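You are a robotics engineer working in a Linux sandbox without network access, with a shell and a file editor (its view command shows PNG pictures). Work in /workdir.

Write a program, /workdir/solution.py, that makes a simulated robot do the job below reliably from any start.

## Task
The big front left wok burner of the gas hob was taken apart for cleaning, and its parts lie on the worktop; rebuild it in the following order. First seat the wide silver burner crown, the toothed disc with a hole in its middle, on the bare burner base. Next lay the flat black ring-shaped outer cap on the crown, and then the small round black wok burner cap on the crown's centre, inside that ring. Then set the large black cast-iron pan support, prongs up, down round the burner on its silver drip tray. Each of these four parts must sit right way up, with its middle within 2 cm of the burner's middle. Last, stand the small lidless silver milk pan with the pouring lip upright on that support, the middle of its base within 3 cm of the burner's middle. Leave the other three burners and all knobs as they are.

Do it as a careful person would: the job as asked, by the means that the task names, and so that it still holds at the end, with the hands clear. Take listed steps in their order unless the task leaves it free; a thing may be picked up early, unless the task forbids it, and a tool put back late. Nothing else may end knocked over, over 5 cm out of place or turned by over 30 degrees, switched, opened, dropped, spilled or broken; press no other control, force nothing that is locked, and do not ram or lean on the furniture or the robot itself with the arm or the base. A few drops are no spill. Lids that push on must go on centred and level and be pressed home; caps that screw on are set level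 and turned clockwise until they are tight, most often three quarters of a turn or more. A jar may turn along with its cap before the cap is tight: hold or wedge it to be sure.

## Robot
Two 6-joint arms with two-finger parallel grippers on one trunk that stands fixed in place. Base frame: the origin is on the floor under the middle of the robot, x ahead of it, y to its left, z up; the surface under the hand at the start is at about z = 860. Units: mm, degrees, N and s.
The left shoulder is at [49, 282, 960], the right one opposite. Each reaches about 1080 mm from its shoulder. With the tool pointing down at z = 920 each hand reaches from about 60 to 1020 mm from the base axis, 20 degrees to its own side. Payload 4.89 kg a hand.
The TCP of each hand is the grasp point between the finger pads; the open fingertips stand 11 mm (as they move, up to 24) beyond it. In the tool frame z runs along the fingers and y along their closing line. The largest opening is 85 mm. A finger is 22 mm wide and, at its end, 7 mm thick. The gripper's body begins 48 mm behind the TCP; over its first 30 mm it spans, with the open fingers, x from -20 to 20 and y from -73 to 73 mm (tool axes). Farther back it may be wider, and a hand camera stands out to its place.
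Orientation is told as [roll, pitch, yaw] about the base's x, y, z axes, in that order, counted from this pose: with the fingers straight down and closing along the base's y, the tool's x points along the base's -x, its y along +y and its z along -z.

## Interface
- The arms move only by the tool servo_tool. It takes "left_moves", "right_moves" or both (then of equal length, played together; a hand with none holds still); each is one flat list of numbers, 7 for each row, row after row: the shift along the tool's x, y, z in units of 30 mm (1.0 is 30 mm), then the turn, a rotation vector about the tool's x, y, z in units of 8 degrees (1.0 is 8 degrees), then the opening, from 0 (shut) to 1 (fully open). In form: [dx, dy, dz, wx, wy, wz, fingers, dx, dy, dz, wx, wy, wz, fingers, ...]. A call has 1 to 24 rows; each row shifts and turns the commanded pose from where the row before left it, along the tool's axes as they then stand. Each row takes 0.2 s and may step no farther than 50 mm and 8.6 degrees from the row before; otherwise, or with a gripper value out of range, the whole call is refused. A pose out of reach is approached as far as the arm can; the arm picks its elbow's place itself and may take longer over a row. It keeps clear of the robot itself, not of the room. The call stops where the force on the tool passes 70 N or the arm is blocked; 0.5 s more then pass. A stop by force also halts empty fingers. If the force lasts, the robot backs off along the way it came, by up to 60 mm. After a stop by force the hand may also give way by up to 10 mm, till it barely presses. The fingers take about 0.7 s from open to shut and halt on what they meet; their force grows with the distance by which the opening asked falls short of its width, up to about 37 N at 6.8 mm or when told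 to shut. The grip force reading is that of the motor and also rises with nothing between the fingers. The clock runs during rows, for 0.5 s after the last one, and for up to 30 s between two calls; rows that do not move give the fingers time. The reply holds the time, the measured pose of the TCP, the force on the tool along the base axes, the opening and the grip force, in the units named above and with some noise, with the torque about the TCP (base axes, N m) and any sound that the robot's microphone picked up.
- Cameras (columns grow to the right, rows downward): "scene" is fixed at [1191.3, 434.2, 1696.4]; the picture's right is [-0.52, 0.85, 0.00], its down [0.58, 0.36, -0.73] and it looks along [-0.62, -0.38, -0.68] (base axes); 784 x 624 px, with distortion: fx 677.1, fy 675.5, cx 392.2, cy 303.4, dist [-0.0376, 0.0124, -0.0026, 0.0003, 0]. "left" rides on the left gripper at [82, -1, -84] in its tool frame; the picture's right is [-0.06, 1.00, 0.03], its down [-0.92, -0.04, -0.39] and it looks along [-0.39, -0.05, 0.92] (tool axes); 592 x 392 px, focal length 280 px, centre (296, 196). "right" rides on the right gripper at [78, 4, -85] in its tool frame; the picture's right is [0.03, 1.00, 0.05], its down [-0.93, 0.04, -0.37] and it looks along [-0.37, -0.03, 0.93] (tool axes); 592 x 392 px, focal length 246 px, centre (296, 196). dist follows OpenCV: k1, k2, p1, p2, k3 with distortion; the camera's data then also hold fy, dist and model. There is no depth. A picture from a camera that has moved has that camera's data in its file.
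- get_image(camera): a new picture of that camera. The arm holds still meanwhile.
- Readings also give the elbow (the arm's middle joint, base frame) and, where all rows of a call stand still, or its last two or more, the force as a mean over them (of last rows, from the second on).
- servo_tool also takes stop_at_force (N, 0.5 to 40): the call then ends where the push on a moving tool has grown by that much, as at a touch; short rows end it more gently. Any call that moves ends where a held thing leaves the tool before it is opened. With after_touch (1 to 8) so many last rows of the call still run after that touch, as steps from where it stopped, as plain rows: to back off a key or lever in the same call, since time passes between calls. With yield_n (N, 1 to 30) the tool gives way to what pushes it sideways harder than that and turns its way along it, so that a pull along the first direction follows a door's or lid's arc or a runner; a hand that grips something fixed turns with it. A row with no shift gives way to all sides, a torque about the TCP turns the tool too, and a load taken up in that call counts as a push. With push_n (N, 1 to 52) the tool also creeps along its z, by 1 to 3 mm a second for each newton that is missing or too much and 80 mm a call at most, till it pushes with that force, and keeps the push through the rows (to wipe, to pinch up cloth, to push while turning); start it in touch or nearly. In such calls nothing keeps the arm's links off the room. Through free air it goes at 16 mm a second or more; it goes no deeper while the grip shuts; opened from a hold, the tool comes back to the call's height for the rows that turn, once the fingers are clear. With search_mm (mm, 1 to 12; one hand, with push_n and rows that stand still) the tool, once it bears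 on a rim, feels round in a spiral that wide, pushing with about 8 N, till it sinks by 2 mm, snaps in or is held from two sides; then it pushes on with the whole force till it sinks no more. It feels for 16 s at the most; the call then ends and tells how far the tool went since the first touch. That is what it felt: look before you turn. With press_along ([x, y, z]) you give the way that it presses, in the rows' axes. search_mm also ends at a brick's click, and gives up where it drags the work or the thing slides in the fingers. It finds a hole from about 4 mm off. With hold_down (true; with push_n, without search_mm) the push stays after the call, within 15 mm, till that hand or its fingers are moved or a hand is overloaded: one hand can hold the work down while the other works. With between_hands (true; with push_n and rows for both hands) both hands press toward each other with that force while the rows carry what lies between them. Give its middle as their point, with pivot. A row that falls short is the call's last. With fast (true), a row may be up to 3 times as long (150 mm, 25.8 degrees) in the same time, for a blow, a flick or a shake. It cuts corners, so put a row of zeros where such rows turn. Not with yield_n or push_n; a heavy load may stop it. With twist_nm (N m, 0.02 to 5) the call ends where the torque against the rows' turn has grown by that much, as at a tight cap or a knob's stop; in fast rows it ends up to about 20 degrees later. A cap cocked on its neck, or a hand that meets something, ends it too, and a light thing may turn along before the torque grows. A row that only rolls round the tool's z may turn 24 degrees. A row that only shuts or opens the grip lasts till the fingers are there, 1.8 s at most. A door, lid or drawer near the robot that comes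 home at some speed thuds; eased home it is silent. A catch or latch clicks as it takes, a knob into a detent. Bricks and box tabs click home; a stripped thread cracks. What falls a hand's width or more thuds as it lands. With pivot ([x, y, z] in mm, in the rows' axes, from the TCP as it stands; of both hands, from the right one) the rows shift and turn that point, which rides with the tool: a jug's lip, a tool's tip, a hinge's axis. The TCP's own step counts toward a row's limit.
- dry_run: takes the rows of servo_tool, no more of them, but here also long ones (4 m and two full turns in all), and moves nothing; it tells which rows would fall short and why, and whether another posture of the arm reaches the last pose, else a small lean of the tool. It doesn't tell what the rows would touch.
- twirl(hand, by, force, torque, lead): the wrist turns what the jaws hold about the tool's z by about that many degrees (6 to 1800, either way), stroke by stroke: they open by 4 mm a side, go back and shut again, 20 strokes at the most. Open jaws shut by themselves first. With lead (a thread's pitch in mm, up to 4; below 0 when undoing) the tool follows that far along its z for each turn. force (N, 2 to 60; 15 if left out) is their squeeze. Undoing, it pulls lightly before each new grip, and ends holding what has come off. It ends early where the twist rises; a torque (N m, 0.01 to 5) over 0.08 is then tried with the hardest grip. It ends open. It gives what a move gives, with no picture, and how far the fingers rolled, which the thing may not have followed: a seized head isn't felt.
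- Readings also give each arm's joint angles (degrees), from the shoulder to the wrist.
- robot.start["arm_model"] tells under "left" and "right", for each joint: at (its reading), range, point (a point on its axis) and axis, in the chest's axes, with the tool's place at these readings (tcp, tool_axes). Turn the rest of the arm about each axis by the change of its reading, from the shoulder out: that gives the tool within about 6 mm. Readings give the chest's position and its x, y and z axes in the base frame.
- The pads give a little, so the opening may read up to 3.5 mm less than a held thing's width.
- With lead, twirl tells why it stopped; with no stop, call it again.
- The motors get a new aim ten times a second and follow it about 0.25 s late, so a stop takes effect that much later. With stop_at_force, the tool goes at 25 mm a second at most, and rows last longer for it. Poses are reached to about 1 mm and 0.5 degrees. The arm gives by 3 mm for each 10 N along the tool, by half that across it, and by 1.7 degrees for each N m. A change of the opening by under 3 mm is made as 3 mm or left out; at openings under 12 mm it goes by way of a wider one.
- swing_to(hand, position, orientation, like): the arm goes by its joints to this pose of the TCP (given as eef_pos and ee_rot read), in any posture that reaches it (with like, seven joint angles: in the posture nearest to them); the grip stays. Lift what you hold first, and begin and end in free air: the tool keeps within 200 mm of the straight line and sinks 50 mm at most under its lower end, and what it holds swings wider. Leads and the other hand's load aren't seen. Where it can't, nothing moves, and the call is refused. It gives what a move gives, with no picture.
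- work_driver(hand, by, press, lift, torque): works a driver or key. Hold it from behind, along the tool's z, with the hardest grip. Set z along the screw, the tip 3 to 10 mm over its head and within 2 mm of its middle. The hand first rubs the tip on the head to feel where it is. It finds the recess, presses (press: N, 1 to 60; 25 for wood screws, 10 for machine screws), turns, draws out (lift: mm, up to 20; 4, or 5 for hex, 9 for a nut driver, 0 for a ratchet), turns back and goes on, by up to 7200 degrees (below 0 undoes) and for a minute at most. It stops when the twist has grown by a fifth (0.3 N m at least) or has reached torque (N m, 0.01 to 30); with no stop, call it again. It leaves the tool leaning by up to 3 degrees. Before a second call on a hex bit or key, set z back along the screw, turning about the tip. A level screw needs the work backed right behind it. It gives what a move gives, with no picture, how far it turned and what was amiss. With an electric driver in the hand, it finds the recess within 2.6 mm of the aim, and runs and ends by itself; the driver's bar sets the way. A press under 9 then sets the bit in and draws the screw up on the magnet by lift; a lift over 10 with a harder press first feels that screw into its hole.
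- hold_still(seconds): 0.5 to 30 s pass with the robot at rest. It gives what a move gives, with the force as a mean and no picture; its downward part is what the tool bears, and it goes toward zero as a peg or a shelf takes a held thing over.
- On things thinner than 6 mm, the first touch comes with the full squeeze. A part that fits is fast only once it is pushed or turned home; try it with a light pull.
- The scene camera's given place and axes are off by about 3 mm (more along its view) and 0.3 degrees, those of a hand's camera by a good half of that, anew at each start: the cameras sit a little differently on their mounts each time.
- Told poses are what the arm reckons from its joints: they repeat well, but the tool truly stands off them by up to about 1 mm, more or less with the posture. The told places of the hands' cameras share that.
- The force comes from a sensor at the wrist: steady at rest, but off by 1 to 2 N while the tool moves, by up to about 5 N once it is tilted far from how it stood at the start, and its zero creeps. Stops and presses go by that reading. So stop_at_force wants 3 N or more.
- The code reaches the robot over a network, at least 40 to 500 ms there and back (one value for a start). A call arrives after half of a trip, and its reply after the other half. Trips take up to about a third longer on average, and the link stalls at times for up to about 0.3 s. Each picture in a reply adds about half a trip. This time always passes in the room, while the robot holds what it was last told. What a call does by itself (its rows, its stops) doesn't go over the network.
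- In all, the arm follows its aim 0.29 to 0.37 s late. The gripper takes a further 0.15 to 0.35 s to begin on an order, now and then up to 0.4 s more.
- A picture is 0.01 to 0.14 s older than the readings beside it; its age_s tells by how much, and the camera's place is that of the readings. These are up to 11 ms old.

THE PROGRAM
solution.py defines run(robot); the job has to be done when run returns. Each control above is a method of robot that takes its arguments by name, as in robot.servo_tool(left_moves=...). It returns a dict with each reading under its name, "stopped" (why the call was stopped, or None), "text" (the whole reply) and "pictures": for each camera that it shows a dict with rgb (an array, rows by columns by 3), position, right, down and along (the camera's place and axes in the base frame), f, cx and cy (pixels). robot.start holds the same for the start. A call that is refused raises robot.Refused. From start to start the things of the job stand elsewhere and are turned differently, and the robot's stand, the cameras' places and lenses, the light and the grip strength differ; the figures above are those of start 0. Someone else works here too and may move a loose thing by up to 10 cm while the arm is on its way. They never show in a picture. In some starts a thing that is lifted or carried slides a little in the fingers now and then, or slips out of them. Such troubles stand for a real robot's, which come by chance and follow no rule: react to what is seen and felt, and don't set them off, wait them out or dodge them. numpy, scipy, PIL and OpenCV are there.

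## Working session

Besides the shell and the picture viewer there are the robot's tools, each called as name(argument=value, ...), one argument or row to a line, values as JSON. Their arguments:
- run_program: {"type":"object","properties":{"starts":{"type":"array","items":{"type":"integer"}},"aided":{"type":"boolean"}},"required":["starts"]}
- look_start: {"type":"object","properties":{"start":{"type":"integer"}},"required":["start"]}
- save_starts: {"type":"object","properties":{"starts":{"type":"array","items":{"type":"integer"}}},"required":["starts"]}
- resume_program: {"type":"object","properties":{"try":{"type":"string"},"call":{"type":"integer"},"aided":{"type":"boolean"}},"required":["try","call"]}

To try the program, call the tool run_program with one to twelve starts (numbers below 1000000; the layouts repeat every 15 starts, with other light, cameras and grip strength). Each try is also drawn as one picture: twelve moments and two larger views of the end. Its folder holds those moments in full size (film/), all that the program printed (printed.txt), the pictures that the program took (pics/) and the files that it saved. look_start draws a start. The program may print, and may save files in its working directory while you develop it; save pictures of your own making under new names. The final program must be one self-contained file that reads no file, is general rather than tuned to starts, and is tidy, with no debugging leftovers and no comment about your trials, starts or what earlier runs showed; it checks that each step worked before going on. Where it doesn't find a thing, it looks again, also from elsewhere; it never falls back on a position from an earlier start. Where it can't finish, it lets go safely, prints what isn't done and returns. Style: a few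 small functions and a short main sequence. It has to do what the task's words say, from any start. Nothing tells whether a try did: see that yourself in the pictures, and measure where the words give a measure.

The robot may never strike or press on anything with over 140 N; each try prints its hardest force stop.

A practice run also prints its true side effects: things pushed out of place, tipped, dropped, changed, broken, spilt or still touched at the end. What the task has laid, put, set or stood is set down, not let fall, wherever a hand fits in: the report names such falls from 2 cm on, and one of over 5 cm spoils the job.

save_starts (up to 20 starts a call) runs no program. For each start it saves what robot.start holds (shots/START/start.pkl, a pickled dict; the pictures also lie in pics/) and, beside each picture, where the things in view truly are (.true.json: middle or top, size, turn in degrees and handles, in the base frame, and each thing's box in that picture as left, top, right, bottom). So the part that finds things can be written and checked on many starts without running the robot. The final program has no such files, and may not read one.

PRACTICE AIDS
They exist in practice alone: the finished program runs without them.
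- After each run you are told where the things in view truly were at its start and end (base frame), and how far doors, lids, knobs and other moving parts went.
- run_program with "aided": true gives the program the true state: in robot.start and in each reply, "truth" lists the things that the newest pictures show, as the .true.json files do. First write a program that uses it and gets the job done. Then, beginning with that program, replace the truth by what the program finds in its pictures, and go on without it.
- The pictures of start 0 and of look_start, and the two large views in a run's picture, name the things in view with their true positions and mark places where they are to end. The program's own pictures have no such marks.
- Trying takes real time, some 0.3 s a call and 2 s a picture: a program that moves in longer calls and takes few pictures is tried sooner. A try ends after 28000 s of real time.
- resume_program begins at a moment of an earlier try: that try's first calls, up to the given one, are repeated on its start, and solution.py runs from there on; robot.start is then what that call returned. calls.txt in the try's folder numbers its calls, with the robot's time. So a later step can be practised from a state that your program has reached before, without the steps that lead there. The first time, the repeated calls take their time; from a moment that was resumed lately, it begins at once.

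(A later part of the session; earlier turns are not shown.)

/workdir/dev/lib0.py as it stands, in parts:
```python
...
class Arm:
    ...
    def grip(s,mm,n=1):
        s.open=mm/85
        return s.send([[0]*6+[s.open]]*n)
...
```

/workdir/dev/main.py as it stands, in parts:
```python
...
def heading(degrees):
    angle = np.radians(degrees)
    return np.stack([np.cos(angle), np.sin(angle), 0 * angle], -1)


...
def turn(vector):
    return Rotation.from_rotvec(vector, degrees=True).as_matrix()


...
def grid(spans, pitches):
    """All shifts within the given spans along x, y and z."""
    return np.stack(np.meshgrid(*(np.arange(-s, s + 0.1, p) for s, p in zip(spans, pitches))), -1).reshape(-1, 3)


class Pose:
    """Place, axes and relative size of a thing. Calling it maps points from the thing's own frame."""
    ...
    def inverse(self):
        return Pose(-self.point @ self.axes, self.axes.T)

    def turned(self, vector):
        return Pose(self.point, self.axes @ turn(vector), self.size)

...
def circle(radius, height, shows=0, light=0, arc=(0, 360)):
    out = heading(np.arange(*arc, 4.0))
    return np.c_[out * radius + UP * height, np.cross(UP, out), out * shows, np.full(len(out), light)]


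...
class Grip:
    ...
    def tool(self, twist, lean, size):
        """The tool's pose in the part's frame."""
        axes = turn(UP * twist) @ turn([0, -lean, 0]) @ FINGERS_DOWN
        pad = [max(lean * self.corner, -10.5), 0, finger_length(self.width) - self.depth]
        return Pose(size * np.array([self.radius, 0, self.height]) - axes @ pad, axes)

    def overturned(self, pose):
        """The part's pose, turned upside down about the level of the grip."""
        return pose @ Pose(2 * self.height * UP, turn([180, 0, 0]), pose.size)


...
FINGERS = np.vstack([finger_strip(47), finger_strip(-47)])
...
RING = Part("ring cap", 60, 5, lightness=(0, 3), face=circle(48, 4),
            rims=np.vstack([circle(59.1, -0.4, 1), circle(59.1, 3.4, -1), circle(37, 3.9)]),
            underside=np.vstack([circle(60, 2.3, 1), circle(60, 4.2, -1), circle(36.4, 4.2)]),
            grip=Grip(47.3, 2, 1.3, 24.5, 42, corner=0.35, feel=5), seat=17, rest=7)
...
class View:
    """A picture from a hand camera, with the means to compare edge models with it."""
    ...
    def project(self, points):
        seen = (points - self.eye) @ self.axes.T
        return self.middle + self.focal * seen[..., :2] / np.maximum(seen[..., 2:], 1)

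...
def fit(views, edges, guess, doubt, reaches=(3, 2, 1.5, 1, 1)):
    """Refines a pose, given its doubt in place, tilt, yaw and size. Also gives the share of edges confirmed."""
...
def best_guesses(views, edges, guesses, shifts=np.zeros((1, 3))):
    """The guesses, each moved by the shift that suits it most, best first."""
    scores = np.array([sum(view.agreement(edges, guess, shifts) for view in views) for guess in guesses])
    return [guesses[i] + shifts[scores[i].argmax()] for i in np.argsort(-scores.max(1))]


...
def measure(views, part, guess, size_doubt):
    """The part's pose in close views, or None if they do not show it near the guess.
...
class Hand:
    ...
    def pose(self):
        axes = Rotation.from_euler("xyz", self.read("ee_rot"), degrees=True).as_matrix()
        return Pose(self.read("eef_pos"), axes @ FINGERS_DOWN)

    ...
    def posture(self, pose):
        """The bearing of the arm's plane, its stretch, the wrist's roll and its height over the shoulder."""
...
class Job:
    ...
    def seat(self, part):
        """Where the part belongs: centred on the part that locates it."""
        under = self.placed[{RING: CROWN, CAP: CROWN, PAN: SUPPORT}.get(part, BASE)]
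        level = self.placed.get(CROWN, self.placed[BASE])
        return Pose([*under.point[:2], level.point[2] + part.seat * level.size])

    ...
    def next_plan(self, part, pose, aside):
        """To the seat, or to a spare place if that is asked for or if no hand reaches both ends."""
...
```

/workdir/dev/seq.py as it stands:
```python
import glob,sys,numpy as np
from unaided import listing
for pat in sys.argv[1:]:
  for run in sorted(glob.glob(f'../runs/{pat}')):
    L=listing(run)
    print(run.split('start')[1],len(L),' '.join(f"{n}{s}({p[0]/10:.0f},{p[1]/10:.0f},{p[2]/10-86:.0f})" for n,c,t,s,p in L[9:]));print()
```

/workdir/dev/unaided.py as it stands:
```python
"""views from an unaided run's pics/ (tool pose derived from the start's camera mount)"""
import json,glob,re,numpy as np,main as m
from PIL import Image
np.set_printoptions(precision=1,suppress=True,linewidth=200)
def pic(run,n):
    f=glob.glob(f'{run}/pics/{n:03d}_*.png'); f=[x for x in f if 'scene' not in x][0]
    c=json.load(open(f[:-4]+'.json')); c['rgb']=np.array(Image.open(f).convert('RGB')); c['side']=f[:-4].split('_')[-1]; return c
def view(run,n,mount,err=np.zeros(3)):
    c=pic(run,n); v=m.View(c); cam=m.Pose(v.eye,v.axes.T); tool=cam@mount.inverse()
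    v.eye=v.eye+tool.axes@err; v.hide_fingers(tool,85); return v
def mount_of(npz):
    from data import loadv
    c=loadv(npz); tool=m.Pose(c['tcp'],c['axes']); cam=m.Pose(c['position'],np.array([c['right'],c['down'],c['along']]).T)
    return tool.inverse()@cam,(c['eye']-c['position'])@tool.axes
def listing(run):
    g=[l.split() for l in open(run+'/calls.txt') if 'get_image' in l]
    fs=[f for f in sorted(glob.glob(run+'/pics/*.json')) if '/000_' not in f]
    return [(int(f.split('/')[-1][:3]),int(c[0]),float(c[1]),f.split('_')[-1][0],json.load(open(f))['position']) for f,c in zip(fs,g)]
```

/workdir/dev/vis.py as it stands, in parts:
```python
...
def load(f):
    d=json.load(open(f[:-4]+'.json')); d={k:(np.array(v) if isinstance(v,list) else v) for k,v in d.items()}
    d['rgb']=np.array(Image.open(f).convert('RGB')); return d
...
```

```bash
cd /workdir/dev && cat > t21.py <<'E'
import pickle,json,glob,numpy as np,main as m
from multiprocessing import Pool
TN={'crown':('wok burner crown',14.2),'ring cap':('ring-shaped outer burner cap',2.1),'centre cap':('wok burner cap',4.5),'pan support':('large pan support',27.8),'milk pan':('milk pan',49.2),'burner base':('wok burner base',0)}
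def f(s):
    st=pickle.load(open(f'../shots/{s}/start.pkl','rb'))
    class R: start=st
    T={}
    for f in glob.glob(f'../shots/{s}/pics/*.true.json'):
        t=json.load(open(f)); t=t['things'] if isinstance(t,dict) else t
        T.update({x['name']:x for x in t})
    def true(p):
        t=T[TN[p.name][0]]; c=np.array(t.get('centre',t.get('top')))-m.UP*TN[p.name][1]
        if p is m.PAN: c-=m.heading(t['yaw'])*76
        return m.Pose(c)
    job=m.Job(R); b=job.placed[m.BASE]=true(m.BASE); job.worktop=b.point[2]-70
    job.sighted={p:[true(p)] for p in m.PARTS}; job.placed[m.CROWN]=b; job.origins[m.CROWN]=true(m.CROWN); o=''
    for p in (m.RING,m.CAP):
        job.origins[p]=true(p)
        for q in (true(p),b+[-260,0,-70],b+[-215,-60,-70],b+[-80,-90,-12],b+[60,-120,-12],job.seat(p)):
            try:
                pl=job.next_plan(p,p.grip.overturned(q),True); o+=f" {pl.hand.side[0]}{pl.last_hand.side[0]}{'S' if pl.goal.point[0]>800 else ' '}"
            except m.Unfinished: o+='  X '
        job.placed[p]=job.seat(p); o+=' |'
    return o
with Pool(6) as P:
    for s,r in enumerate(P.map(f,range(15))): print(f'{s:2d}',r)
E
python t21.py
```

```text
 0  rl  rl  rl  rl  ll  lr  | rl  rl  rl  rl  ll  ll  |
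 1  rl  rl  rl  lr  lr  lr  | rl  rl  rl  lr  ll  lr  |
 2  rl  rl  rl  rl  ll  lr  | rl  rl  rl  rl  ll  lr  |
 3  rl  rl  rl  lr  lr  lr  | rl  rl  rl  lr  ll  lr  |
 4  rl  rl  rl  rl  lr  lr  | rl  rl  rl  lr  ll  lr  |
 5  rl  rl  rl  rl  ll  lr  | rl  lr  lr  lr  ll  ll  |
 6  rl  rl  rl  lr  lr  lr  | rl  rl  rl  lr  ll  lr  |
 7  rl  rl  rl  rl  lr  lr  | rl  rl  rl  lr  ll  lr  |
 8  rl  rl  rl  rl  ll  lr  | rl  lr  lr  lr  ll  ll  |
 9  rl  rl  rl  rl  ll  lr  | rl  lr  lr  lr  ll  lr  |
10  rl  rl  rl  rl  ll  ll  | rl  rl  rl  rl  ll  ll  |
11  rl  rl  rl  rl  ll  lr  | rl  rl  rl  lr  ll  lr  |
12  rl  rl  rl  lr  ll  lr  | rl  rl  rl  lr  ll  ll  |
13  rl  rl  rl  lr  ll  lr  | rl  rl  rl  lr  ll  ll  |
14  rl  rl  rl  rl  lr  lr  | rl  lr  lr  lr  ll  lr  |
```

```bash
cd /workdir/dev && for r in 019_start9 024_start39 025_start26 037_start97; do echo $r; grep -h -B12 -A3 " side " ../runs/$r/log.txt | grep "plan\| side \|blocked" | cut -c1-170 | head -12; done; python - <<'E'
import pickle,numpy as np,main as m
np.set_printoptions(precision=1,suppress=True)
st=pickle.load(open('../shots/0/start.pkl','rb'))
class R: start=st
job=m.Job(R)
for part in (m.RING,m.CAP):
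  for giver,taker in (job.hands,job.hands[::-1]):
    for tw in (90,-90):
      for lean in (0,-50):
        grip=part.grip.tool(tw,lean,1); side=np.sign(taker.base[1])
        meeting=m.Pose([555,0,1180],m.turn(m.heading(-60*side-90)*90)@m.turn(m.UP*65*side)@m.FINGERS_DOWN)
        opp=grip.inverse()@part.grip.overturned(m.Pose()).turned(m.UP*90*side)@grip
        g=meeting@opp
        if lean==0 or (part is m.RING and giver.side=='right' and tw==90): print(part.name,giver.side,tw,lean,g.point,g.axes[:,2],np.array(giver.posture(g)),np.array(taker.posture(meeting)))
E
```

```text
019_start9
024_start39
025_start26
   89  plan ring cap ('right', 'sides 120 60 lean 0 twist -90') goal [496.3 -46.3 854.3]
  115      side right True [ 0.6 -0.2  0.1] [-0.1  0.1  0.1] [  5.6  56.3   0.   16.4 -17.1  24.5  35.1] gap 24.3 [-0.1 -3.5 -1.4]
  120      side left True [-1.   0.6 -1.8] [ 0.1  0.  -0.2] [-10.2   3.4   0.  133.4 226.6  19.8 124.6] gap 41.9 [ 0.8 -0.4 -1.5]
  121      side left True [ 0.7  0.1 -0.2] [ 0.2 -0.1  0.1] [  5.   13.2   0.  121.  224.1  34.9 125. ] gap 41.9 [ 0.6 -0.5 -1.5]
  124      side left True [-0.1 -1.1 -0.3] [-0.   0.3 -0.2] [ 11.1  18.1   0.  114.2 222.2  41.4 124.6] gap 41.9 [ 1.  -0.5 -1.9]
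  130      side left True [-0.5 -0.2 -0.8] [ 0.2  0.  -0.2] [  5.4  13.2   0.  121.1 224.1  35.7 124.5] gap 24.0 [ 0.7 -0.6 -1.5]
  177  plan ring cap ('right', 'sides 120 90 lean 0 twist -90') goal [875.2 212.5 941.2]
  204      side right True [ 0.1  0.4 -0.1] [ 0.  -0.2  0. ] [  5.6  56.1   0.   17.1 -17.2  24.3  34.7] gap 22.7 [ 0.5 -4.1 -1.5]
  209      side left True [ 0.7 -0.4 -0.7] [-0.2  0.1  0.3] [ -9.9   3.6   0.  133.1 226.9  20.3 125.4] gap 41.9 [ 1.  -0.4 -1.9]
  211      side left True [-0.7  0.2  0.3] [-0.1 -0.1 -0.3] [  5.1  13.2   0.  121.2 224.6  35.1 124.9] gap 41.9 [ 0.5 -0.2 -1.8]
  214      side left True [ 0.3  0.6 -0.4] [0.1 0.1 0. ] [ 10.5  17.9   0.  114.4 221.9  40.5 124.7] gap 41.9 [ 0.3  0.2 -2.1]
  219      side left True [-0.1 -0.3 -0.3] [0.2 0.  0. ] [  4.9  13.    0.  121.2 223.6  34.8 124.6] gap 22.7 [ 1.1 -0.8 -1.6]
037_start97
  402  plan centre cap ('right', 'sides -75 -90 lean 0 twist 90') goal [866.8 243.  947.1]
  435      side right False [ 21.4  52.4 -39.6] [ 8.9 26.1 32. ] [10.7 28.4  0.  65.9 61.6 32.9 55. ] gap 48.0 [1.3 0.7 4.2]
  491  plan centre cap ('right', 'sides -45 -90 lean 0 twist 90') goal [866.7 243.2 947.1]
  526      side right True [0.5 0.2 1.2] [-0.2 -0.1 -0.2] [ 4.4 36.8  0.  56.1  2.6 25.8 34.9] gap 60.1 [1.7 1.2 3.4]
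  532      side left True [ 0.1  0.6 -2.1] [ 0.1  0.4 -0.1] [-10.6   4.    0.  137.  230.   19.7 124. ] gap 73.2 [ 3.4 -1.9  1. ]
  533      side left True [ 0.  -0.3 -0.3] [-0.  -0.1 -0.1] [  5.4  14.1   0.  124.3 228.5  35.3 125.1] gap 73.2 [ 4.5 -1.5  1.2]
  536      side left True [0.5 0.4 0.2] [ 0.2 -0.1  0.1] [ 11.   18.4   0.  117.3 225.3  40.9 125. ] gap 73.2 [ 4.2 -2.3  1.1]
  541      side left True [-0.4 -0.8 -0.6] [ 0.1  0.  -0. ] [  5.2  13.6   0.  124.2 227.3  35.1 124.9] gap 60.1 [ 4.  -2.2  1.5]
ring cap left 90 0 [ 634.5    6.  1191.6] [-0.5 -0.9  0. ] [ -5.7 785.8  35.  331.5] [  11.2  424.9 -125.   119.9]
ring cap left -90 0 [ 520.4   71.8 1168.4] [-0.5 -0.9  0. ] [ -0.5 659.   35.  308.3] [  11.2  424.9 -125.   119.9]
ring cap right 90 0 [ 520.4  -71.8 1168.4] [-0.5  0.9  0. ] [  0.5 659.  -35.  308.3] [-11.2 424.9 125.  119.9]
ring cap right 90 -50 [ 561.   -81.  1134.2] [-0.2  0.4  0.9] [ 11.6 682.5  12.5 -35.5] [-11.2 424.9 125.  119.9]
ring cap right -90 0 [ 634.5   -6.  1191.6] [-0.5  0.9  0. ] [  5.7 785.8 -35.  331.5] [-11.2 424.9 125.  119.9]
centre cap left 90 0 [ 571.2   28.  1180. ] [-0.5 -0.9  0. ] [ -4.3 719.2  35.  319.9] [  11.2  424.9 -125.   119.9]
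centre cap left -90 0 [ 571.2   28.  1180. ] [-0.5 -0.9  0. ] [ -4.3 719.2  35.  319.9] [  11.2  424.9 -125.   119.9]
centre cap right 90 0 [ 571.2  -28.  1180. ] [-0.5  0.9  0. ] [  4.3 719.2 -35.  319.9] [-11.2 424.9 125.  119.9]
centre cap right -90 0 [ 571.2  -28.  1180. ] [-0.5  0.9  0. ] [  4.3 719.2 -35.  319.9] [-11.2 424.9 125.  119.9]
```

```bash
cd /workdir && cmp dev/main.py solution.py && echo clean
```

```text
clean
```

run_program(
  starts=[30000,30001,30002,30003,30004,30005,30006,30007],
)

```text
start 30000: the program ran to its end; ended at 417 s after 208 calls; force stops 0; side effects: none; picture: runs/046_start30000/film.png
truly, at the start (base frame, mm): wok burner crown middle [454.0, 104.0, 874.0], turned 91.0 degrees; wok burner base top [876.0, 67.0, 930.0], turned -96.0 degrees; ring-shaped outer burner cap middle [581.0, -158.0, 862.0], turned 73.0 degrees; wok burner head top [454.0, 104.0, 880.0], turned 91.0 degrees; wok burner cap middle [418.0, -177.0, 864.0], turned 114.0 degrees; large pan support middle [540.0, 337.0, 888.0], turned -118.0 degrees; wok burner drip tray top [876.0, 67.0, 918.0], turned -96.0 degrees; milk pan middle [462.0, -460.0, 909.0], turned -84.0 degrees; wok burner top [540.0, 337.0, 915.0], turned -117.0 degrees; back right burner knob middle [756.0, -206.0, 939.0], turned to 0.0 degrees (shut 0.0, open 180.0); small burner knob middle [750.0, -267.0, 939.0], turned to 0.0 degrees (shut 0.0, open 180.0); back left burner knob middle [763.0, -146.0, 939.0], turned to 0.0 degrees (shut 0.0, open 180.0); back right burner knob top middle [756.0, -206.0, 926.0], slid to -0.0 (shut 0.0, open 3.0); small burner knob top middle [750.0, -267.0, 926.0], slid to -0.0 (shut 0.0, open 3.0); back left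 burner knob top middle [763.0, -146.0, 926.0], slid to -0.0 (shut 0.0, open 3.0); wok burner knob middle [769.0, -85.0, 939.0], turned to 0.0 degrees (shut 0.0, open 180.0)
truly, at the end (base frame, mm): wok burner crown middle [875.0, 66.0, 944.0], turned 176.0 degrees; ring-shaped outer burner cap middle [875.0, 67.0, 950.0], turned 155.0 degrees; wok burner head top [875.0, 66.0, 950.0], turned 176.0 degrees; large pan support middle [877.0, 68.0, 946.0], turned -95.0 degrees; wok burner drip tray top [876.0, 67.0, 918.0], turned -96.0 degrees; milk pan middle [860.0, -3.0, 1023.0], turned -100.0 degrees; wok burner top [877.0, 68.0, 973.0], turned -94.0 degrees; sponge middle [534.0, 657.0, 876.0]; measuring jug middle [386.0, -892.0, 932.0], turned -154.0 degrees
truly, parts that move: back right burner knob turns from 0 (shut) to 180 (open) degrees: 0 at the start, 0 to 0 on the way, 0 at the end; small burner knob turns from 0 (shut) to 180 (open) degrees: 0 at the start, 0 to 0 on the way, 0 at the end; back left burner knob turns from 0 (shut) to 180 (open) degrees: 0 at the start, 0 to 0 on the way, 0 at the end; back right burner knob top slides from 0 (shut) to 3 (open) mm: -0 at the start, -0 to -0 on the way, -0 at the end; small burner knob top slides from 0 (shut) to 3 (open) mm: -0 at the start, -0 to -0 on the way, -0 at the end; back left burner knob top slides from 0 (shut) to 3 (open) mm: -0 at the start, -0 to -0 on the way, -0 at the end; wok burner knob turns from 0 (shut) to 180 (open) degrees: 0 at the start, 0 to 0 on the way, 0 at the end; wok burner knob top slides from 0 (shut) to 3 (open) mm: -0 at the start, -0 to -0 on the way, -0 at the end

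start 30001: the program ran to its end; ended at 344 s after 167 calls; force stops 0; side effects: none; picture: runs/046_start30001/film.png
truly, at the start (base frame, mm): wok burner crown middle [517.0, 194.0, 877.0], turned -91.0 degrees; wok burner base top [877.0, 282.0, 933.0], turned -84.0 degrees; ring-shaped outer burner cap middle [492.0, -33.0, 865.0], turned 78.0 degrees; wok burner head top [517.0, 194.0, 882.0], turned -91.0 degrees; wok burner cap middle [522.0, -175.0, 867.0], turned -102.0 degrees; large pan support middle [482.0, 418.0, 890.0], turned -152.0 degrees; wok burner drip tray top [877.0, 282.0, 921.0], turned -84.0 degrees; milk pan middle [667.0, -387.0, 912.0], turned -79.0 degrees; wok burner top [482.0, 418.0, 918.0], turned -151.0 degrees; battery drawer middle [790.0, 286.0, 879.0], slid to 0.0 (shut 0.0, open 82.0); small burner knob middle [822.0, -70.0, 941.0], turned to 0.0 degrees (shut 0.0, open 180.0)
truly, at the end (base frame, mm): wok burner crown middle [877.0, 282.0, 947.0], turned -82.0 degrees; wok burner base top [877.0, 282.0, 933.0], turned -84.0 degrees; ring-shaped outer burner cap middle [878.0, 283.0, 952.0], turned 93.0 degrees; wok burner head top [877.0, 282.0, 952.0], turned -82.0 degrees; large pan support middle [877.0, 284.0, 948.0], turned -165.0 degrees; milk pan middle [836.0, 220.0, 1025.0], turned -120.0 degrees; wok burner top [877.0, 284.0, 976.0], turned -164.0 degrees; measuring jug middle [575.0, -631.0, 935.0], turned -126.0 degrees
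truly, parts that move: battery drawer slides from 0 (shut) to 82 (open) mm: 0 at the start, 0 to 0 on the way, 0 at the end; small burner knob turns from 0 (shut) to 180 (open) degrees: 0 at the start, 0 to 0 on the way, 0 at the end; small burner knob top slides from 0 (shut) to 3 (open) mm: -0 at the start, -0 to -0 on the way, -0 at the end; back right burner knob turns from 0 (shut) to 180 (open) degrees: 0 at the start, 0 to 0 on the way, 0 at the end; back right burner knob top slides from 0 (shut) to 3 (open) mm: -0 at the start, -0 to -0 on the way, -0 at the end; back left burner knob turns from 0 (shut) to 180 (open) degrees: 0 at the start, 0 to 0 on the way, 0 at the end; back left burner knob top slides from 0 (shut) to 3 (open) mm: -0 at the start, -0 to -0 on the way, -0 at the end; wok burner knob turns from 0 (shut) to 180 (open) degrees: 0 at the start, 0 to 0 on the way, 0 at the end

start 30002: the program ran to its end; ended at 680 s after 305 calls; force stops 0; side effects: none; picture: runs/046_start30002/film.png
truly, at the start (base frame, mm): wok burner crown middle [623.0, 165.0, 867.0], turned 161.0 degrees; wok burner base top [881.0, 134.0, 923.0], turned -90.0 degrees; ring-shaped outer burner cap middle [522.0, -94.0, 855.0], turned 91.0 degrees; wok burner head top [623.0, 165.0, 872.0], turned 161.0 degrees; wok burner cap middle [641.0, -218.0, 857.0], turned -85.0 degrees; large pan support middle [494.0, 380.0, 880.0], turned -178.0 degrees; wok burner drip tray top [881.0, 134.0, 911.0], turned -90.0 degrees; milk pan middle [601.0, -557.0, 902.0], turned -98.0 degrees; wok burner top [494.0, 380.0, 908.0], turned -177.0 degrees; small burner knob middle [793.0, -212.0, 932.0], turned to 0.0 degrees (shut 0.0, open 180.0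); small burner knob top middle [793.0, -212.0, 919.0], slid to -0.0 (shut 0.0, open 3.0); back right burner knob middle [793.0, -151.0, 932.0], turned to 0.0 degrees (shut 0.0, open 180.0); back right burner knob top middle [793.0, -151.0, 919.0], slid to -0.0 (shut 0.0, open 3.0); back left burner knob middle [792.0, -90.0, 932.0], turned to 0.0 degrees (shut 0.0, open 180.0); back left burner knob top middle [792.0, -90.0, 919.0], slid to -0.0 (shut 0.0, open 3.0); battery middle [799.0, 410.0, 883.0], turned -40.0 degrees
truly, at the end (base frame, mm): wok burner crown middle [880.0, 133.0, 937.0], turned -140.0 degrees; wok burner base top [881.0, 134.0, 923.0], turned -90.0 degrees; ring-shaped outer burner cap middle [880.0, 134.0, 942.0], turned -22.0 degrees; wok burner head top [880.0, 133.0, 942.0], turned -140.0 degrees; wok burner cap middle [880.0, 134.0, 947.0], turned -41.0 degrees; large pan support middle [881.0, 134.0, 938.0], turned 45.0 degrees; wok burner drip tray top [881.0, 134.0, 911.0], turned -90.0 degrees; milk pan middle [865.0, 63.0, 1015.0], turned -99.0 degrees; wok burner top [881.0, 134.0, 966.0], turned 46.0 degrees; sponge middle [505.0, 670.0, 869.0]; measuring jug middle [471.0, -805.0, 925.0], turned -128.0 degrees
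truly, parts that move: small burner knob turns from 0 (shut) to 180 (open) degrees: 0 at the start, 0 to 0 on the way, 0 at the end; small burner knob top slides from 0 (shut) to 3 (open) mm: -0 at the start, -0 to -0 on the way, -0 at the end; back right burner knob turns from 0 (shut) to 180 (open) degrees: 0 at the start, 0 to 0 on the way, 0 at the end; back right burner knob top slides from 0 (shut) to 3 (open) mm: -0 at the start, -0 to -0 on the way, -0 at the end; back left burner knob turns from 0 (shut) to 180 (open) degrees: 0 at the start, 0 to 0 on the way, 0 at the end; back left burner knob top slides from 0 (shut) to 3 (open) mm: -0 at the start, -0 to -0 on the way, -0 at the end; wok burner knob turns from 0 (shut) to 180 (open) degrees: 0 at the start, 0 to 0 on the way, 0 at the end; battery drawer slides from 0 (shut) to 82 (open) mm: 0 at the start, 0 to 0 on the way, 0 at the end

start 30003: the program ran to its end; ended at 313 s after 164 calls; force stops 0; side effects: none; picture: runs/046_start30003/film.png
truly, at the start (base frame, mm): wok burner crown middle [591.0, 361.0, 871.0], turned -157.0 degrees; wok burner base top [853.0, 287.0, 927.0], turned -83.0 degrees; ring-shaped outer burner cap middle [621.0, 49.0, 859.0], turned -152.0 degrees; wok burner head top [591.0, 361.0, 877.0], turned -157.0 degrees; wok burner cap middle [439.0, 66.0, 861.0], turned 54.0 degrees; large pan support middle [512.0, 537.0, 885.0], turned 99.0 degrees; wok burner drip tray top [853.0, 287.0, 915.0], turned -83.0 degrees; milk pan middle [565.0, -426.0, 906.0], turned -70.0 degrees; wok burner top [512.0, 537.0, 912.0], turned 100.0 degrees; battery middle [734.0, 469.0, 888.0], turned -112.0 degrees; battery middle [775.0, 580.0,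 888.0], turned -88.0 degrees; battery drawer middle [766.0, 289.0, 873.0], slid to 0.0 (shut 0.0, open 82.0)
truly, at the end (base frame, mm): wok burner crown middle [852.0, 288.0, 941.0], turned -149.0 degrees; wok burner base top [853.0, 287.0, 927.0], turned -83.0 degrees; ring-shaped outer burner cap middle [852.0, 289.0, 946.0], turned -132.0 degrees; wok burner head top [852.0, 288.0, 947.0], turned -149.0 degrees; large pan support middle [852.0, 287.0, 943.0], turned 35.0 degrees; milk pan middle [823.0, 218.0, 1020.0], turned -109.0 degrees; wok burner top [852.0, 287.0, 970.0], turned 36.0 degrees; measuring jug middle [620.0, -738.0, 929.0], turned -60.0 degrees; sponge middle [410.0, 793.0, 873.0]
truly, parts that move: battery drawer slides from 0 (shut) to 82 (open) mm: 0 at the start, 0 to 0 on the way, 0 at the end; small burner knob turns from 0 (shut) to 180 (open) degrees: 0 at the start, 0 to 0 on the way, 0 at the end; small burner knob top slides from 0 (shut) to 3 (open) mm: -0 at the start, -0 to -0 on the way, -0 at the end; back right burner knob turns from 0 (shut) to 180 (open) degrees: 0 at the start, 0 to 0 on the way, 0 at the end; back right burner knob top slides from 0 (shut) to 3 (open) mm: -0 at the start, -0 to -0 on the way, -0 at the end; back left burner knob turns from 0 (shut) to 180 (open) degrees: 0 at the start, 0 to 0 on the way, 0 at the end; back left burner knob top slides from 0 (shut) to 3 (open) mm: -0 at the start, -0 to -0 on the way, -0 at the end; wok burner knob turns from 0 (shut) to 180 (open) degrees: 0 at the start, 0 to 0 on the way, 0 at the end

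start 30004: the program ran to its end; ended at 443 s after 226 calls; force stops 0; side effects: none; picture: runs/046_start30004/film.png
truly, at the start (base frame, mm): wok burner crown middle [517.0, 190.0, 876.0], turned -84.0 degrees; wok burner base top [855.0, 219.0, 931.0], turned -88.0 degrees; ring-shaped outer burner cap middle [573.0, 10.0, 864.0], turned 128.0 degrees; wok burner head top [517.0, 190.0, 881.0], turned -84.0 degrees; wok burner cap middle [439.0, -218.0, 866.0], turned 66.0 degrees; large pan support middle [563.0, 377.0, 889.0], turned -178.0 degrees; wok burner drip tray top [855.0, 219.0, 919.0], turned -88.0 degrees; milk pan middle [498.0, -467.0, 911.0], turned -71.0 degrees; wok burner top [563.0, 377.0, 917.0], turned -177.0 degrees; battery drawer middle [768.0, 229.0, 878.0], slid to 0.0 (shut 0.0, open 82.0); battery middle [777.0, 394.0, 892.0], turned -74.0 degrees; wok burner knob middle [769.0, 54.0, 940.0], turned to 0.0 degrees (shut 0.0, open 180.0); wok burner knob top middle [769.0, 54.0, 927.0], slid to -0.0 (shut 0.0, open 3.0); battery middle [733.0, 526.0, 892.0], turned -22.0 degrees; back left burner knob middle [771.0, -7.0, 940.0], turned to 0.0 degrees (shut 0.0, open 180.0); back left burner knob top middle [771.0, -7.0, 927.0], slid to -0.0 (shut 0.0, open 3.0)
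truly, at the end (base frame, mm): wok burner crown middle [855.0, 218.0, 946.0], turned -108.0 degrees; wok burner base top [855.0, 219.0, 931.0], turned -88.0 degrees; ring-shaped outer burner cap middle [854.0, 218.0, 951.0], turned -108.0 degrees; wok burner head top [855.0, 218.0, 951.0], turned -108.0 degrees; large pan support middle [856.0, 219.0, 947.0], turned 165.0 degrees; milk pan middle [826.0, 150.0, 1024.0], turned -110.0 degrees; wok burner top [856.0, 219.0, 975.0], turned 166.0 degrees; measuring jug middle [508.0, -715.0, 934.0], turned -126.0 degrees; sponge middle [502.0, 758.0, 878.0]
truly, parts that move: battery drawer slides from 0 (shut) to 82 (open) mm: 0 at the start, 0 to 0 on the way, 0 at the end; wok burner knob turns from 0 (shut) to 180 (open) degrees: 0 at the start, 0 to 0 on the way, 0 at the end; wok burner knob top slides from 0 (shut) to 3 (open) mm: -0 at the start, -0 to -0 on the way, -0 at the end; back left burner knob turns from 0 (shut) to 180 (open) degrees: 0 at the start, 0 to 0 on the way, 0 at the end; back left burner knob top slides from 0 (shut) to 3 (open) mm: -0 at the start, -0 to -0 on the way, -0 at the end; small burner knob turns from 0 (shut) to 180 (open) degrees: 0 at the start, 0 to 0 on the way, 0 at the end; small burner knob top slides from 0 (shut) to 3 (open) mm: -0 at the start, -0 to -0 on the way, -0 at the end; back right burner knob turns from 0 (shut) to 180 (open) degrees: 0 at the start, 0 to 0 on the way, 0 at the end

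start 30005: the program ran to its end; ended at 410 s after 227 calls; force stops 0; side effects: none; picture: runs/046_start30005/film.png
truly, at the start (base frame, mm): wok burner crown middle [541.0, 110.0, 882.0], turned -30.0 degrees; wok burner base top [877.0, 96.0, 937.0], turned -93.0 degrees; ring-shaped outer burner cap middle [565.0, -89.0, 869.0], turned 75.0 degrees; wok burner head top [541.0, 110.0, 887.0], turned -30.0 degrees; wok burner cap middle [592.0, -283.0, 872.0], turned -67.0 degrees; large pan support middle [537.0, 311.0, 895.0], turned 2.0 degrees; wok burner drip tray top [877.0, 96.0, 925.0], turned -93.0 degrees; milk pan middle [457.0, -500.0, 917.0], turned -111.0 degrees; wok burner top [537.0, 311.0, 923.0], turned 3.0 degrees; battery middle [789.0, 301.0, 898.0], turned -143.0 degrees; small burner knob middle [770.0, -244.0, 946.0], turned to 0.0 degrees (shut 0.0, open 180.0); back right burner knob middle [773.0, -183.0, 946.0], turned to 0.0 degrees (shut 0.0, open 180.0); battery middle [825.0, 379.0, 898.0], turned -119.0 degrees; small burner knob top middle [770.0, -244.0, 933.0], slid to -0.0 (shut 0.0, open 3.0); back right burner knob top middle [773.0, -183.0, 933.0], slid to -0.0 (shut 0.0, open 3.0); back left burner knob middle [776.0, -122.0, 946.0], turned to 0.0 degrees (shut 0.0, open 180.0)
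truly, at the end (base frame, mm): wok burner crown middle [878.0, 96.0, 952.0], turned 114.0 degrees; ring-shaped outer burner cap middle [879.0, 96.0, 957.0], turned 175.0 degrees; wok burner head top [878.0, 96.0, 957.0], turned 114.0 degrees; large pan support middle [879.0, 95.0, 953.0], turned -54.0 degrees; milk pan middle [864.0, 22.0, 1030.0], turned -100.0 degrees; wok burner top [879.0, 95.0, 981.0], turned -53.0 degrees; sponge middle [495.0, 621.0, 884.0]; measuring jug middle [455.0, -801.0, 940.0], turned -127.0 degrees
truly, parts that move: small burner knob turns from 0 (shut) to 180 (open) degrees: 0 at the start, 0 to 0 on the way, 0 at the end; back right burner knob turns from 0 (shut) to 180 (open) degrees: 0 at the start, 0 to 0 on the way, 0 at the end; small burner knob top slides from 0 (shut) to 3 (open) mm: -0 at the start, -0 to -0 on the way, -0 at the end; back right burner knob top slides from 0 (shut) to 3 (open) mm: -0 at the start, -0 to -0 on the way, -0 at the end; back left burner knob turns from 0 (shut) to 180 (open) degrees: 0 at the start, 0 to 0 on the way, 0 at the end; back left burner knob top slides from 0 (shut) to 3 (open) mm: -0 at the start, -0 to -0 on the way, -0 at the end; wok burner knob turns from 0 (shut) to 180 (open) degrees: 0 at the start, 0 to 0 on the way, 0 at the end; wok burner knob top slides from 0 (shut) to 3 (open) mm: -0 at the start, -0 to -0 on the way, -0 at the end

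start 30006: the program ran to its end; ended at 938 s after 399 calls; force stops 0; side effects: none; picture: runs/046_start30006/film.png
truly, at the start (base frame, mm): wok burner crown middle [511.0, 187.0, 878.0], turned -76.0 degrees; wok burner base top [882.0, 271.0, 934.0], turned -85.0 degrees; ring-shaped outer burner cap middle [518.0, -19.0, 866.0], turned 172.0 degrees; wok burner head top [511.0, 187.0, 883.0], turned -76.0 degrees; wok burner cap middle [500.0, -150.0, 868.0], turned -53.0 degrees; large pan support middle [492.0, 485.0, 891.0], turned 90.0 degrees; wok burner drip tray top [882.0, 271.0, 922.0], turned -85.0 degrees; milk pan middle [658.0, -273.0, 913.0], turned -83.0 degrees; wok burner top [492.0, 485.0, 919.0], turned 91.0 degrees; battery middle [745.0, 520.0, 894.0], turned -106.0 degrees; battery middle [822.0, 530.0, 894.0], turned -127.0 degrees; small burner knob middle [821.0, -80.0, 943.0], turned to 0.0 degrees (shut 0.0, open 180.0); back right burner knob middle [816.0, -20.0, 943.0], turned to 0.0 degrees (shut 0.0, open 180.0); small burner knob top middle [821.0, -80.0, 930.0], slid to -0.0 (shut 0.0, open 3.0); back right burner knob top middle [816.0, -20.0, 930.0], slid to -0.0 (shut 0.0, open 3.0); battery drawer middle [795.0, 276.0, 880.0], slid to 0.0 (shut 0.0, open 82.0)
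truly, at the end (base frame, mm): wok burner crown middle [882.0, 272.0, 948.0], turned -64.0 degrees; wok burner base top [882.0, 271.0, 934.0], turned -85.0 degrees; ring-shaped outer burner cap middle [518.0, -19.0, 866.0], turned 172.0 degrees; wok burner head top [882.0, 272.0, 953.0], turned -64.0 degrees; wok burner cap middle [500.0, -150.0, 868.0], turned -53.0 degrees; large pan support middle [492.0, 485.0, 891.0], turned 90.0 degrees; wok burner drip tray top [882.0, 271.0, 922.0], turned -85.0 degrees; milk pan middle [658.0, -273.0, 913.0], turned -83.0 degrees; wok burner top [492.0, 485.0, 919.0], turned 91.0 degrees; measuring jug middle [590.0, -764.0, 936.0], turned -27.0 degrees; sponge middle [470.0, 797.0, 880.0]
truly, parts that move: small burner knob turns from 0 (shut) to 180 (open) degrees: 0 at the start, 0 to 0 on the way, 0 at the end; back right burner knob turns from 0 (shut) to 180 (open) degrees: 0 at the start, 0 to 0 on the way, 0 at the end; small burner knob top slides from 0 (shut) to 3 (open) mm: -0 at the start, -0 to -0 on the way, -0 at the end; back right burner knob top slides from 0 (shut) to 3 (open) mm: -0 at the start, -0 to -0 on the way, -0 at the end; battery drawer slides from 0 (shut) to 82 (open) mm: 0 at the start, 0 to 0 on the way, 0 at the end; back left burner knob turns from 0 (shut) to 180 (open) degrees: 0 at the start, 0 to 0 on the way, 0 at the end; back left burner knob top slides from 0 (shut) to 3 (open) mm: -0 at the start, -0 to -0 on the way, -0 at the end; wok burner knob turns from 0 (shut) to 180 (open) degrees: 0 at the start, 0 to 0 on the way, 0 at the end
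Stopped: the ring cap could not be seated. Not in place: ring cap, centre cap, pan support, milk pan

start 30007: the program ran to its end; ended at 549 s after 292 calls; force stops 0; side effects: none; picture: runs/046_start30007/film.png
truly, at the start (base frame, mm): wok burner crown middle [480.0, 138.0, 870.0], turned 126.0 degrees; wok burner base top [867.0, 243.0, 926.0], turned -85.0 degrees; ring-shaped outer burner cap middle [495.0, -23.0, 858.0], turned -68.0 degrees; wok burner head top [480.0, 138.0, 875.0], turned 126.0 degrees; wok burner cap middle [553.0, -149.0, 860.0], turned 149.0 degrees; large pan support middle [560.0, 404.0, 884.0], turned 164.0 degrees; wok burner drip tray top [867.0, 243.0, 914.0], turned -85.0 degrees; milk pan middle [654.0, -437.0, 905.0], turned -70.0 degrees; wok burner top [560.0, 404.0, 912.0], turned 165.0 degrees; small burner knob middle [806.0, -108.0, 935.0], turned to 0.0 degrees (shut 0.0, open 180.0); back right burner knob middle [801.0, -47.0, 935.0], turned to 0.0 degrees (shut 0.0, open 180.0); small burner knob top middle [806.0, -108.0, 922.0], slid to -0.0 (shut 0.0, open 3.0); battery drawer middle [780.0, 248.0, 872.0], slid to 0.0 (shut 0.0, open 82.0); back right burner knob top middle [801.0, -47.0, 922.0], slid to -0.0 (shut 0.0, open 3.0); back left burner knob middle [796.0, 13.0, 935.0], turned to 0.0 degrees (shut 0.0, open 180.0); battery middle [765.0, 428.0, 886.0], turned -128.0 degrees
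truly, at the end (base frame, mm): wok burner crown middle [866.0, 243.0, 940.0], turned 146.0 degrees; ring-shaped outer burner cap middle [865.0, 242.0, 945.0], turned -100.0 degrees; wok burner head top [866.0, 243.0, 945.0], turned 146.0 degrees; large pan support middle [867.0, 243.0, 941.0], turned 145.0 degrees; milk pan middle [840.0, 173.0, 1018.0], turned -110.0 degrees; wok burner top [867.0, 243.0, 969.0], turned 146.0 degrees; sponge middle [497.0, 678.0, 872.0]; measuring jug middle [591.0, -749.0, 928.0], turned -119.0 degrees
truly, parts that move: small burner knob turns from 0 (shut) to 180 (open) degrees: 0 at the start, 0 to 0 on the way, 0 at the end; back right burner knob turns from 0 (shut) to 180 (open) degrees: 0 at the start, 0 to 0 on the way, 0 at the end; small burner knob top slides from 0 (shut) to 3 (open) mm: -0 at the start, -0 to -0 on the way, -0 at the end; battery drawer slides from 0 (shut) to 82 (open) mm: 0 at the start, 0 to 0 on the way, 0 at the end; back right burner knob top slides from 0 (shut) to 3 (open) mm: -0 at the start, -0 to -0 on the way, -0 at the end; back left burner knob turns from 0 (shut) to 180 (open) degrees: 0 at the start, 0 to 0 on the way, 0 at the end; back left burner knob top slides from 0 (shut) to 3 (open) mm: -0 at the start, -0 to -0 on the way, -0 at the end; wok burner knob turns from 0 (shut) to 180 (open) degrees: 0 at the start, 0 to 0 on the way, 0 at the end
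```

```bash
cd /workdir/dev; python seq.py '046*30006' | cut -c1-520; python seq.py '046*30002' '046*30007' | sed 's/[0-9]*[lr]([0-9-]*,[0-9-]*,4[2-5]) /S/g'
```

```text
30006 116 28l(45,24,24) 30l(45,13,24) 34l(44,24,19) 45l(45,24,24) 47l(45,13,24) 51r(42,-47,44) 54r(42,-17,44) 56r(66,-15,43) 60l(42,46,44) 63l(71,34,44) 65l(67,12,42) 68l(42,15,44) 71l(53,24,24) 73l(53,13,24) 76l(81,32,29) 78l(80,22,29) 82l(52,24,19) 88l(52,24,11) 95l(80,30,23) 105l(83,31,24) 107l(82,23,24) 111r(45,4,24) 113r(45,-7,24) 118l(42,-2,18) 124r(45,4,24) 127r(45,-7,24) 132l(42,-2,17) 138r(45,4,24) 140r(45,-7,24) 145l(42,-2,17) 151r(46,4,24) 153r(45,-7,24) 158l(42,-2,18) 163r(45,4,24) 166r(45,-7,24) 170l(4

30002 91 28l(56,23,23) 30l(56,12,23) 34l(55,22,18) 41l(56,22,10) 49l(79,11,22) 60l(82,18,22) 62l(81,11,22) 66r(46,-3,23) 69r(46,-14,23) 74l(44,-7,17) 81l(44,-7,10) 93l(82,18,22) 95l(81,11,22) SSSSSSS117r(59,-17,23) 120r(59,-28,23) SSSSSSS141r(59,-15,23) 143r(59,-27,23) 146l(85,19,21) 149l(84,12,21) 151l(85,22,22) 153l(84,15,22) 155l(82,24,22) 157l(82,16,22) 160l(80,22,23) 162l(79,14,23) 164l(78,18,23) 166l(78,10,23) 168l(79,14,23) 170l(78,7,23) 173l(81,13,22) 175l(80,6,22) 178l(78,10,25) 185l(79,10,18) 192l(47,-0,20) 201r(46,-4,23) 203r(46,-15,23) 207l(82,18,22) 209l(81,11,22) 212l(43,-7,17) 219l(43,-7,10) 225l(84,21,21) 234l(82,18,22) 236l(81,11,22) 240r(58,-16,23) 242r(58,-27,23) 246l(59,-16,17) 252l(59,-16,10) 258r(58,-16,23) 261r(58,-27,23) 265l(59,-16,17) 271l(59,-16,10) 277l(80,14,21) 286l(82,18,22) 288l(81,11,22) 290l(42,46,29) 292l(42,32,29) 295l(49,27,21) 301l(49,27,13) 307l(81,21,26) 316l(78,22,34) 318l(75,9,33) 321r(54,-42,27) 323r(54,-55,27) 326r(61,-57,24) 332r(61,-57,17) 338r(87,4,32) 348l(77,22,36) 350l(74,10,36)

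30007 88 28l(42,19,23) 30l(42,8,23) 34l(42,19,18) 40l(42,20,11) 48l(79,28,22) 58l(82,28,23) 61l(82,20,23) 65r(44,3,23) 68r(44,-8,23) 74l(45,5,18) 81l(45,5,10) 91r(44,4,23) 93r(43,-8,23) SSSSSSS113l(46,7,23) 115l(46,-4,23) 118l(82,28,23) 120l(81,20,23) 124l(48,10,18) 133l(46,7,23) 135l(46,-4,23) SSSSSSS157r(50,4,23) 159r(51,-7,23) 163l(82,28,23) 165l(82,20,23) 168l(47,-2,18) 175l(47,-3,10) 182l(79,30,22) 191l(83,28,23) 193l(82,21,23) 196r(49,-9,23) 199r(49,-20,23) 203l(50,-9,17) 209l(50,-10,10) 215l(79,21,21) 224l(83,27,23) 226l(82,21,23) 228l(49,47,29) 231l(49,33,29) 234l(46,43,21) 239l(46,43,14) 246l(78,30,26) 254l(77,31,34) 257l(76,18,34) 260r(56,-30,27) 262r(56,-43,27) 265r(67,-45,25) 271r(67,-45,17) 278r(56,-30,27) 281r(56,-43,27) SSSSSSS300r(54,-7,27) 302r(54,-20,28) 305l(77,31,34) 307l(76,18,34) 312r(63,-22,25) 317r(63,-22,17) 323r(84,16,32) 333l(77,31,38) 335l(75,19,37)
```

save_starts(
  starts=[30006,30002],
)

```text
shots/30006: start.pkl, pics/000_scene.true.json, pics/000_right.true.json, pics/000_left.true.json
shots/30002: start.pkl, pics/000_scene.true.json, pics/000_right.true.json, pics/000_left.true.json
```

```bash
cd /workdir/dev && cat > replay.py <<'E'
"""rebuilds an unaided run's views (needs save_starts of that start)"""
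import pickle,glob,numpy as np,main as m
from unaided import *
def load(run):
    run=glob.glob(f'../runs/{run}')[0]; st=pickle.load(open(f"../shots/{run.split('start')[1]}/start.pkl",'rb'))
    class R: start=st
    job=m.Job(R); mounts={}; errs={'left':[],'right':[]}
    for h in job.hands:
        c=st['pictures'][h.side]; mounts[h.side]=h.pose.inverse()@m.Pose(c['position'],np.array([c['right'],c['down'],c['along']]).T)
    for n,*_ in listing(run)[:11]:
        c=pic(run,n); v=m.View(c); tool=m.Pose(v.eye,v.axes.T)@mounts[c['side']].inverse()
        seen=m.fit([v],m.FINGERS,tool,(4,0,0,0),(12,8,5,3,2,1.5))[0]; errs[c['side']].append((tool.point-seen.point)@tool.axes)
    def V(*ns):
        sides=[pic(run,n)['side'] for n in ns]
        return [view(run,n,mounts[s],np.median(errs[s],0)) for n,s in zip(ns,sides)]
    return run,job,V,errs
E
python - <<'E'
from replay import *
import cv2
run,job,V,errs=load('046*30006'); print({k:(np.median(v,0),np.ptp(v,0)) for k,v in errs.items()})
g=m.Pose([518,-19,864]); 
for i,(a,b,c) in enumerate(((111,113,118),(124,127,132),(138,140,145),(151,153,158))):
    g=m.measure(V(a,b),m.RING,g,2*(i==0)); s=m.Pose(g.point,size=g.size)
    p,sh=m.fit(V(c),m.RING.edges,s,(3,.5,.5,0)); print(g.point,'%.1f %.3f'%(g.tilt,g.size),'pre',p.point-s.point,'%.2f'%sh)
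t=[]
for n in (111,118):
    im=pic(run,n)['rgb'][:,:,::-1].copy(); t.append(im)
cv2.imwrite('/tmp/a.png',np.hstack(t))
E
grep -h " pre v" ../runs/0[2-4]*/log.txt | python -c "
import sys,re,numpy as np
a=np.array([[float(x) for x in re.findall(r'-?\d+\.\d*',l.split('[')[1])] for l in sys.stdin]); g=a[a[:,3]>0.45]
print(len(a),len(g),np.percentile(np.linalg.norm(g[:,:3],axis=1),[50,90,97,99,100]).round(1),np.percentile(np.hypot(g[:,0],g[:,1]),[50,90,99,100]).round(1),np.percentile(abs(g[:,2]),[50,90,99,100]).round(1),np.sort(a[:,3])[:30])"
```

```text
{'left': (array([-1.2,  2.2,  3.2]), array([0., 0., 0.])), 'right': (array([-2.7,  1.7,  3.1]), array([0., 0., 0.]))}
[517.3 -18.1 855.3] 0.3 0.998 pre [ 0.7 -0.6  8. ] 0.85
[517.6 -18.  855. ] 0.4 0.998 pre [ 0.3 -0.8  8.4] 0.82
[517.4 -18.1 855.1] 0.5 0.998 pre [ 0.5 -0.6  8.2] 0.82
[517.5 -18.  855.4] 0.4 0.998 pre [ 0.3 -0.7  8.1] 0.83
252 249 [0.8 1.9 2.8 3.4 4.3] [0.5 1.5 2.5 3.7] [0.3 1.3 2.5 2.9] [0.19 0.28 0.44 0.5  0.5  0.51 0.55 0.55 0.6  0.63 0.65 0.66 0.67 0.68
 0.68 0.7  0.7  0.71 0.71 0.71 0.71 0.72 0.72 0.72 0.72 0.72 0.73 0.73
 0.73 0.73]
```

View /tmp/a.png

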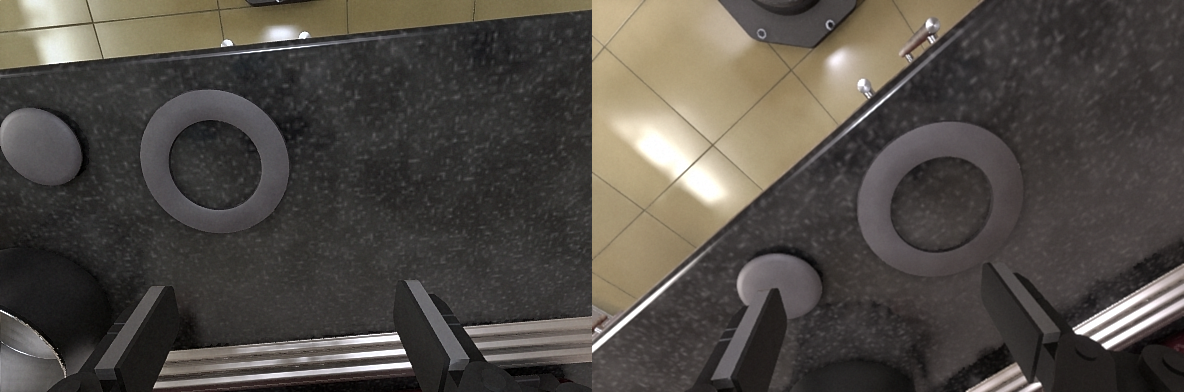

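```bash
cd /workdir/dev && python - <<'E'
from replay import *
import cv2
run,job,V,errs=load('046*30006')
st=job.hands[0].robot.start; h=job.hands[1]; c=st['pictures']['right']
mount=h.pose.inverse()@m.Pose(c['position'],np.array([c['right'],c['down'],c['along']]).T); print(mount.point,c['f'])
c=pic(run,111); v=m.View(c); tool=m.Pose(v.eye,v.axes.T)@mount.inverse()
a,sh=m.fit([v],m.FINGERS,tool,(4,0,0,0),(12,8,5,3,2,1.5)); print((tool.point-a.point)@tool.axes,sh)
g=m.best_guesses([v],m.FINGERS,[tool],m.grid((8,8,10),(.5,.5,.5)))[0]
b,sh=m.fit([v],m.FINGERS,g,(4,0,0,0),(2,1.5)); print((tool.point-g.point)@tool.axes,(tool.point-b.point)@tool.axes,sh)
im=cv2.resize(c['rgb'][260:,60:500,::-1].copy(),None,fx=3,fy=3,interpolation=cv2.INTER_CUBIC); im=np.clip(255*(im/255.)**0.6,0,255).astype(np.uint8)
for p,col in ((tool,(0,255,255)),(a,(0,0,255)),(b,(0,255,0))):
    for x,y in (v.project(p(m.FINGERS[:,:3]))+.5-[60,260])*3: cv2.circle(im,(int(x),int(y)),1,col,-1)
cv2.imwrite('/tmp/a.png',im)
E
```

```text
[ 82.5   2.2 -79.7] 302.6
[-2.7  1.7  3.1] 0.5984211
[-2.5  2.  -6.5] [-2.7  1.7 -6.2] 0.7830969
```

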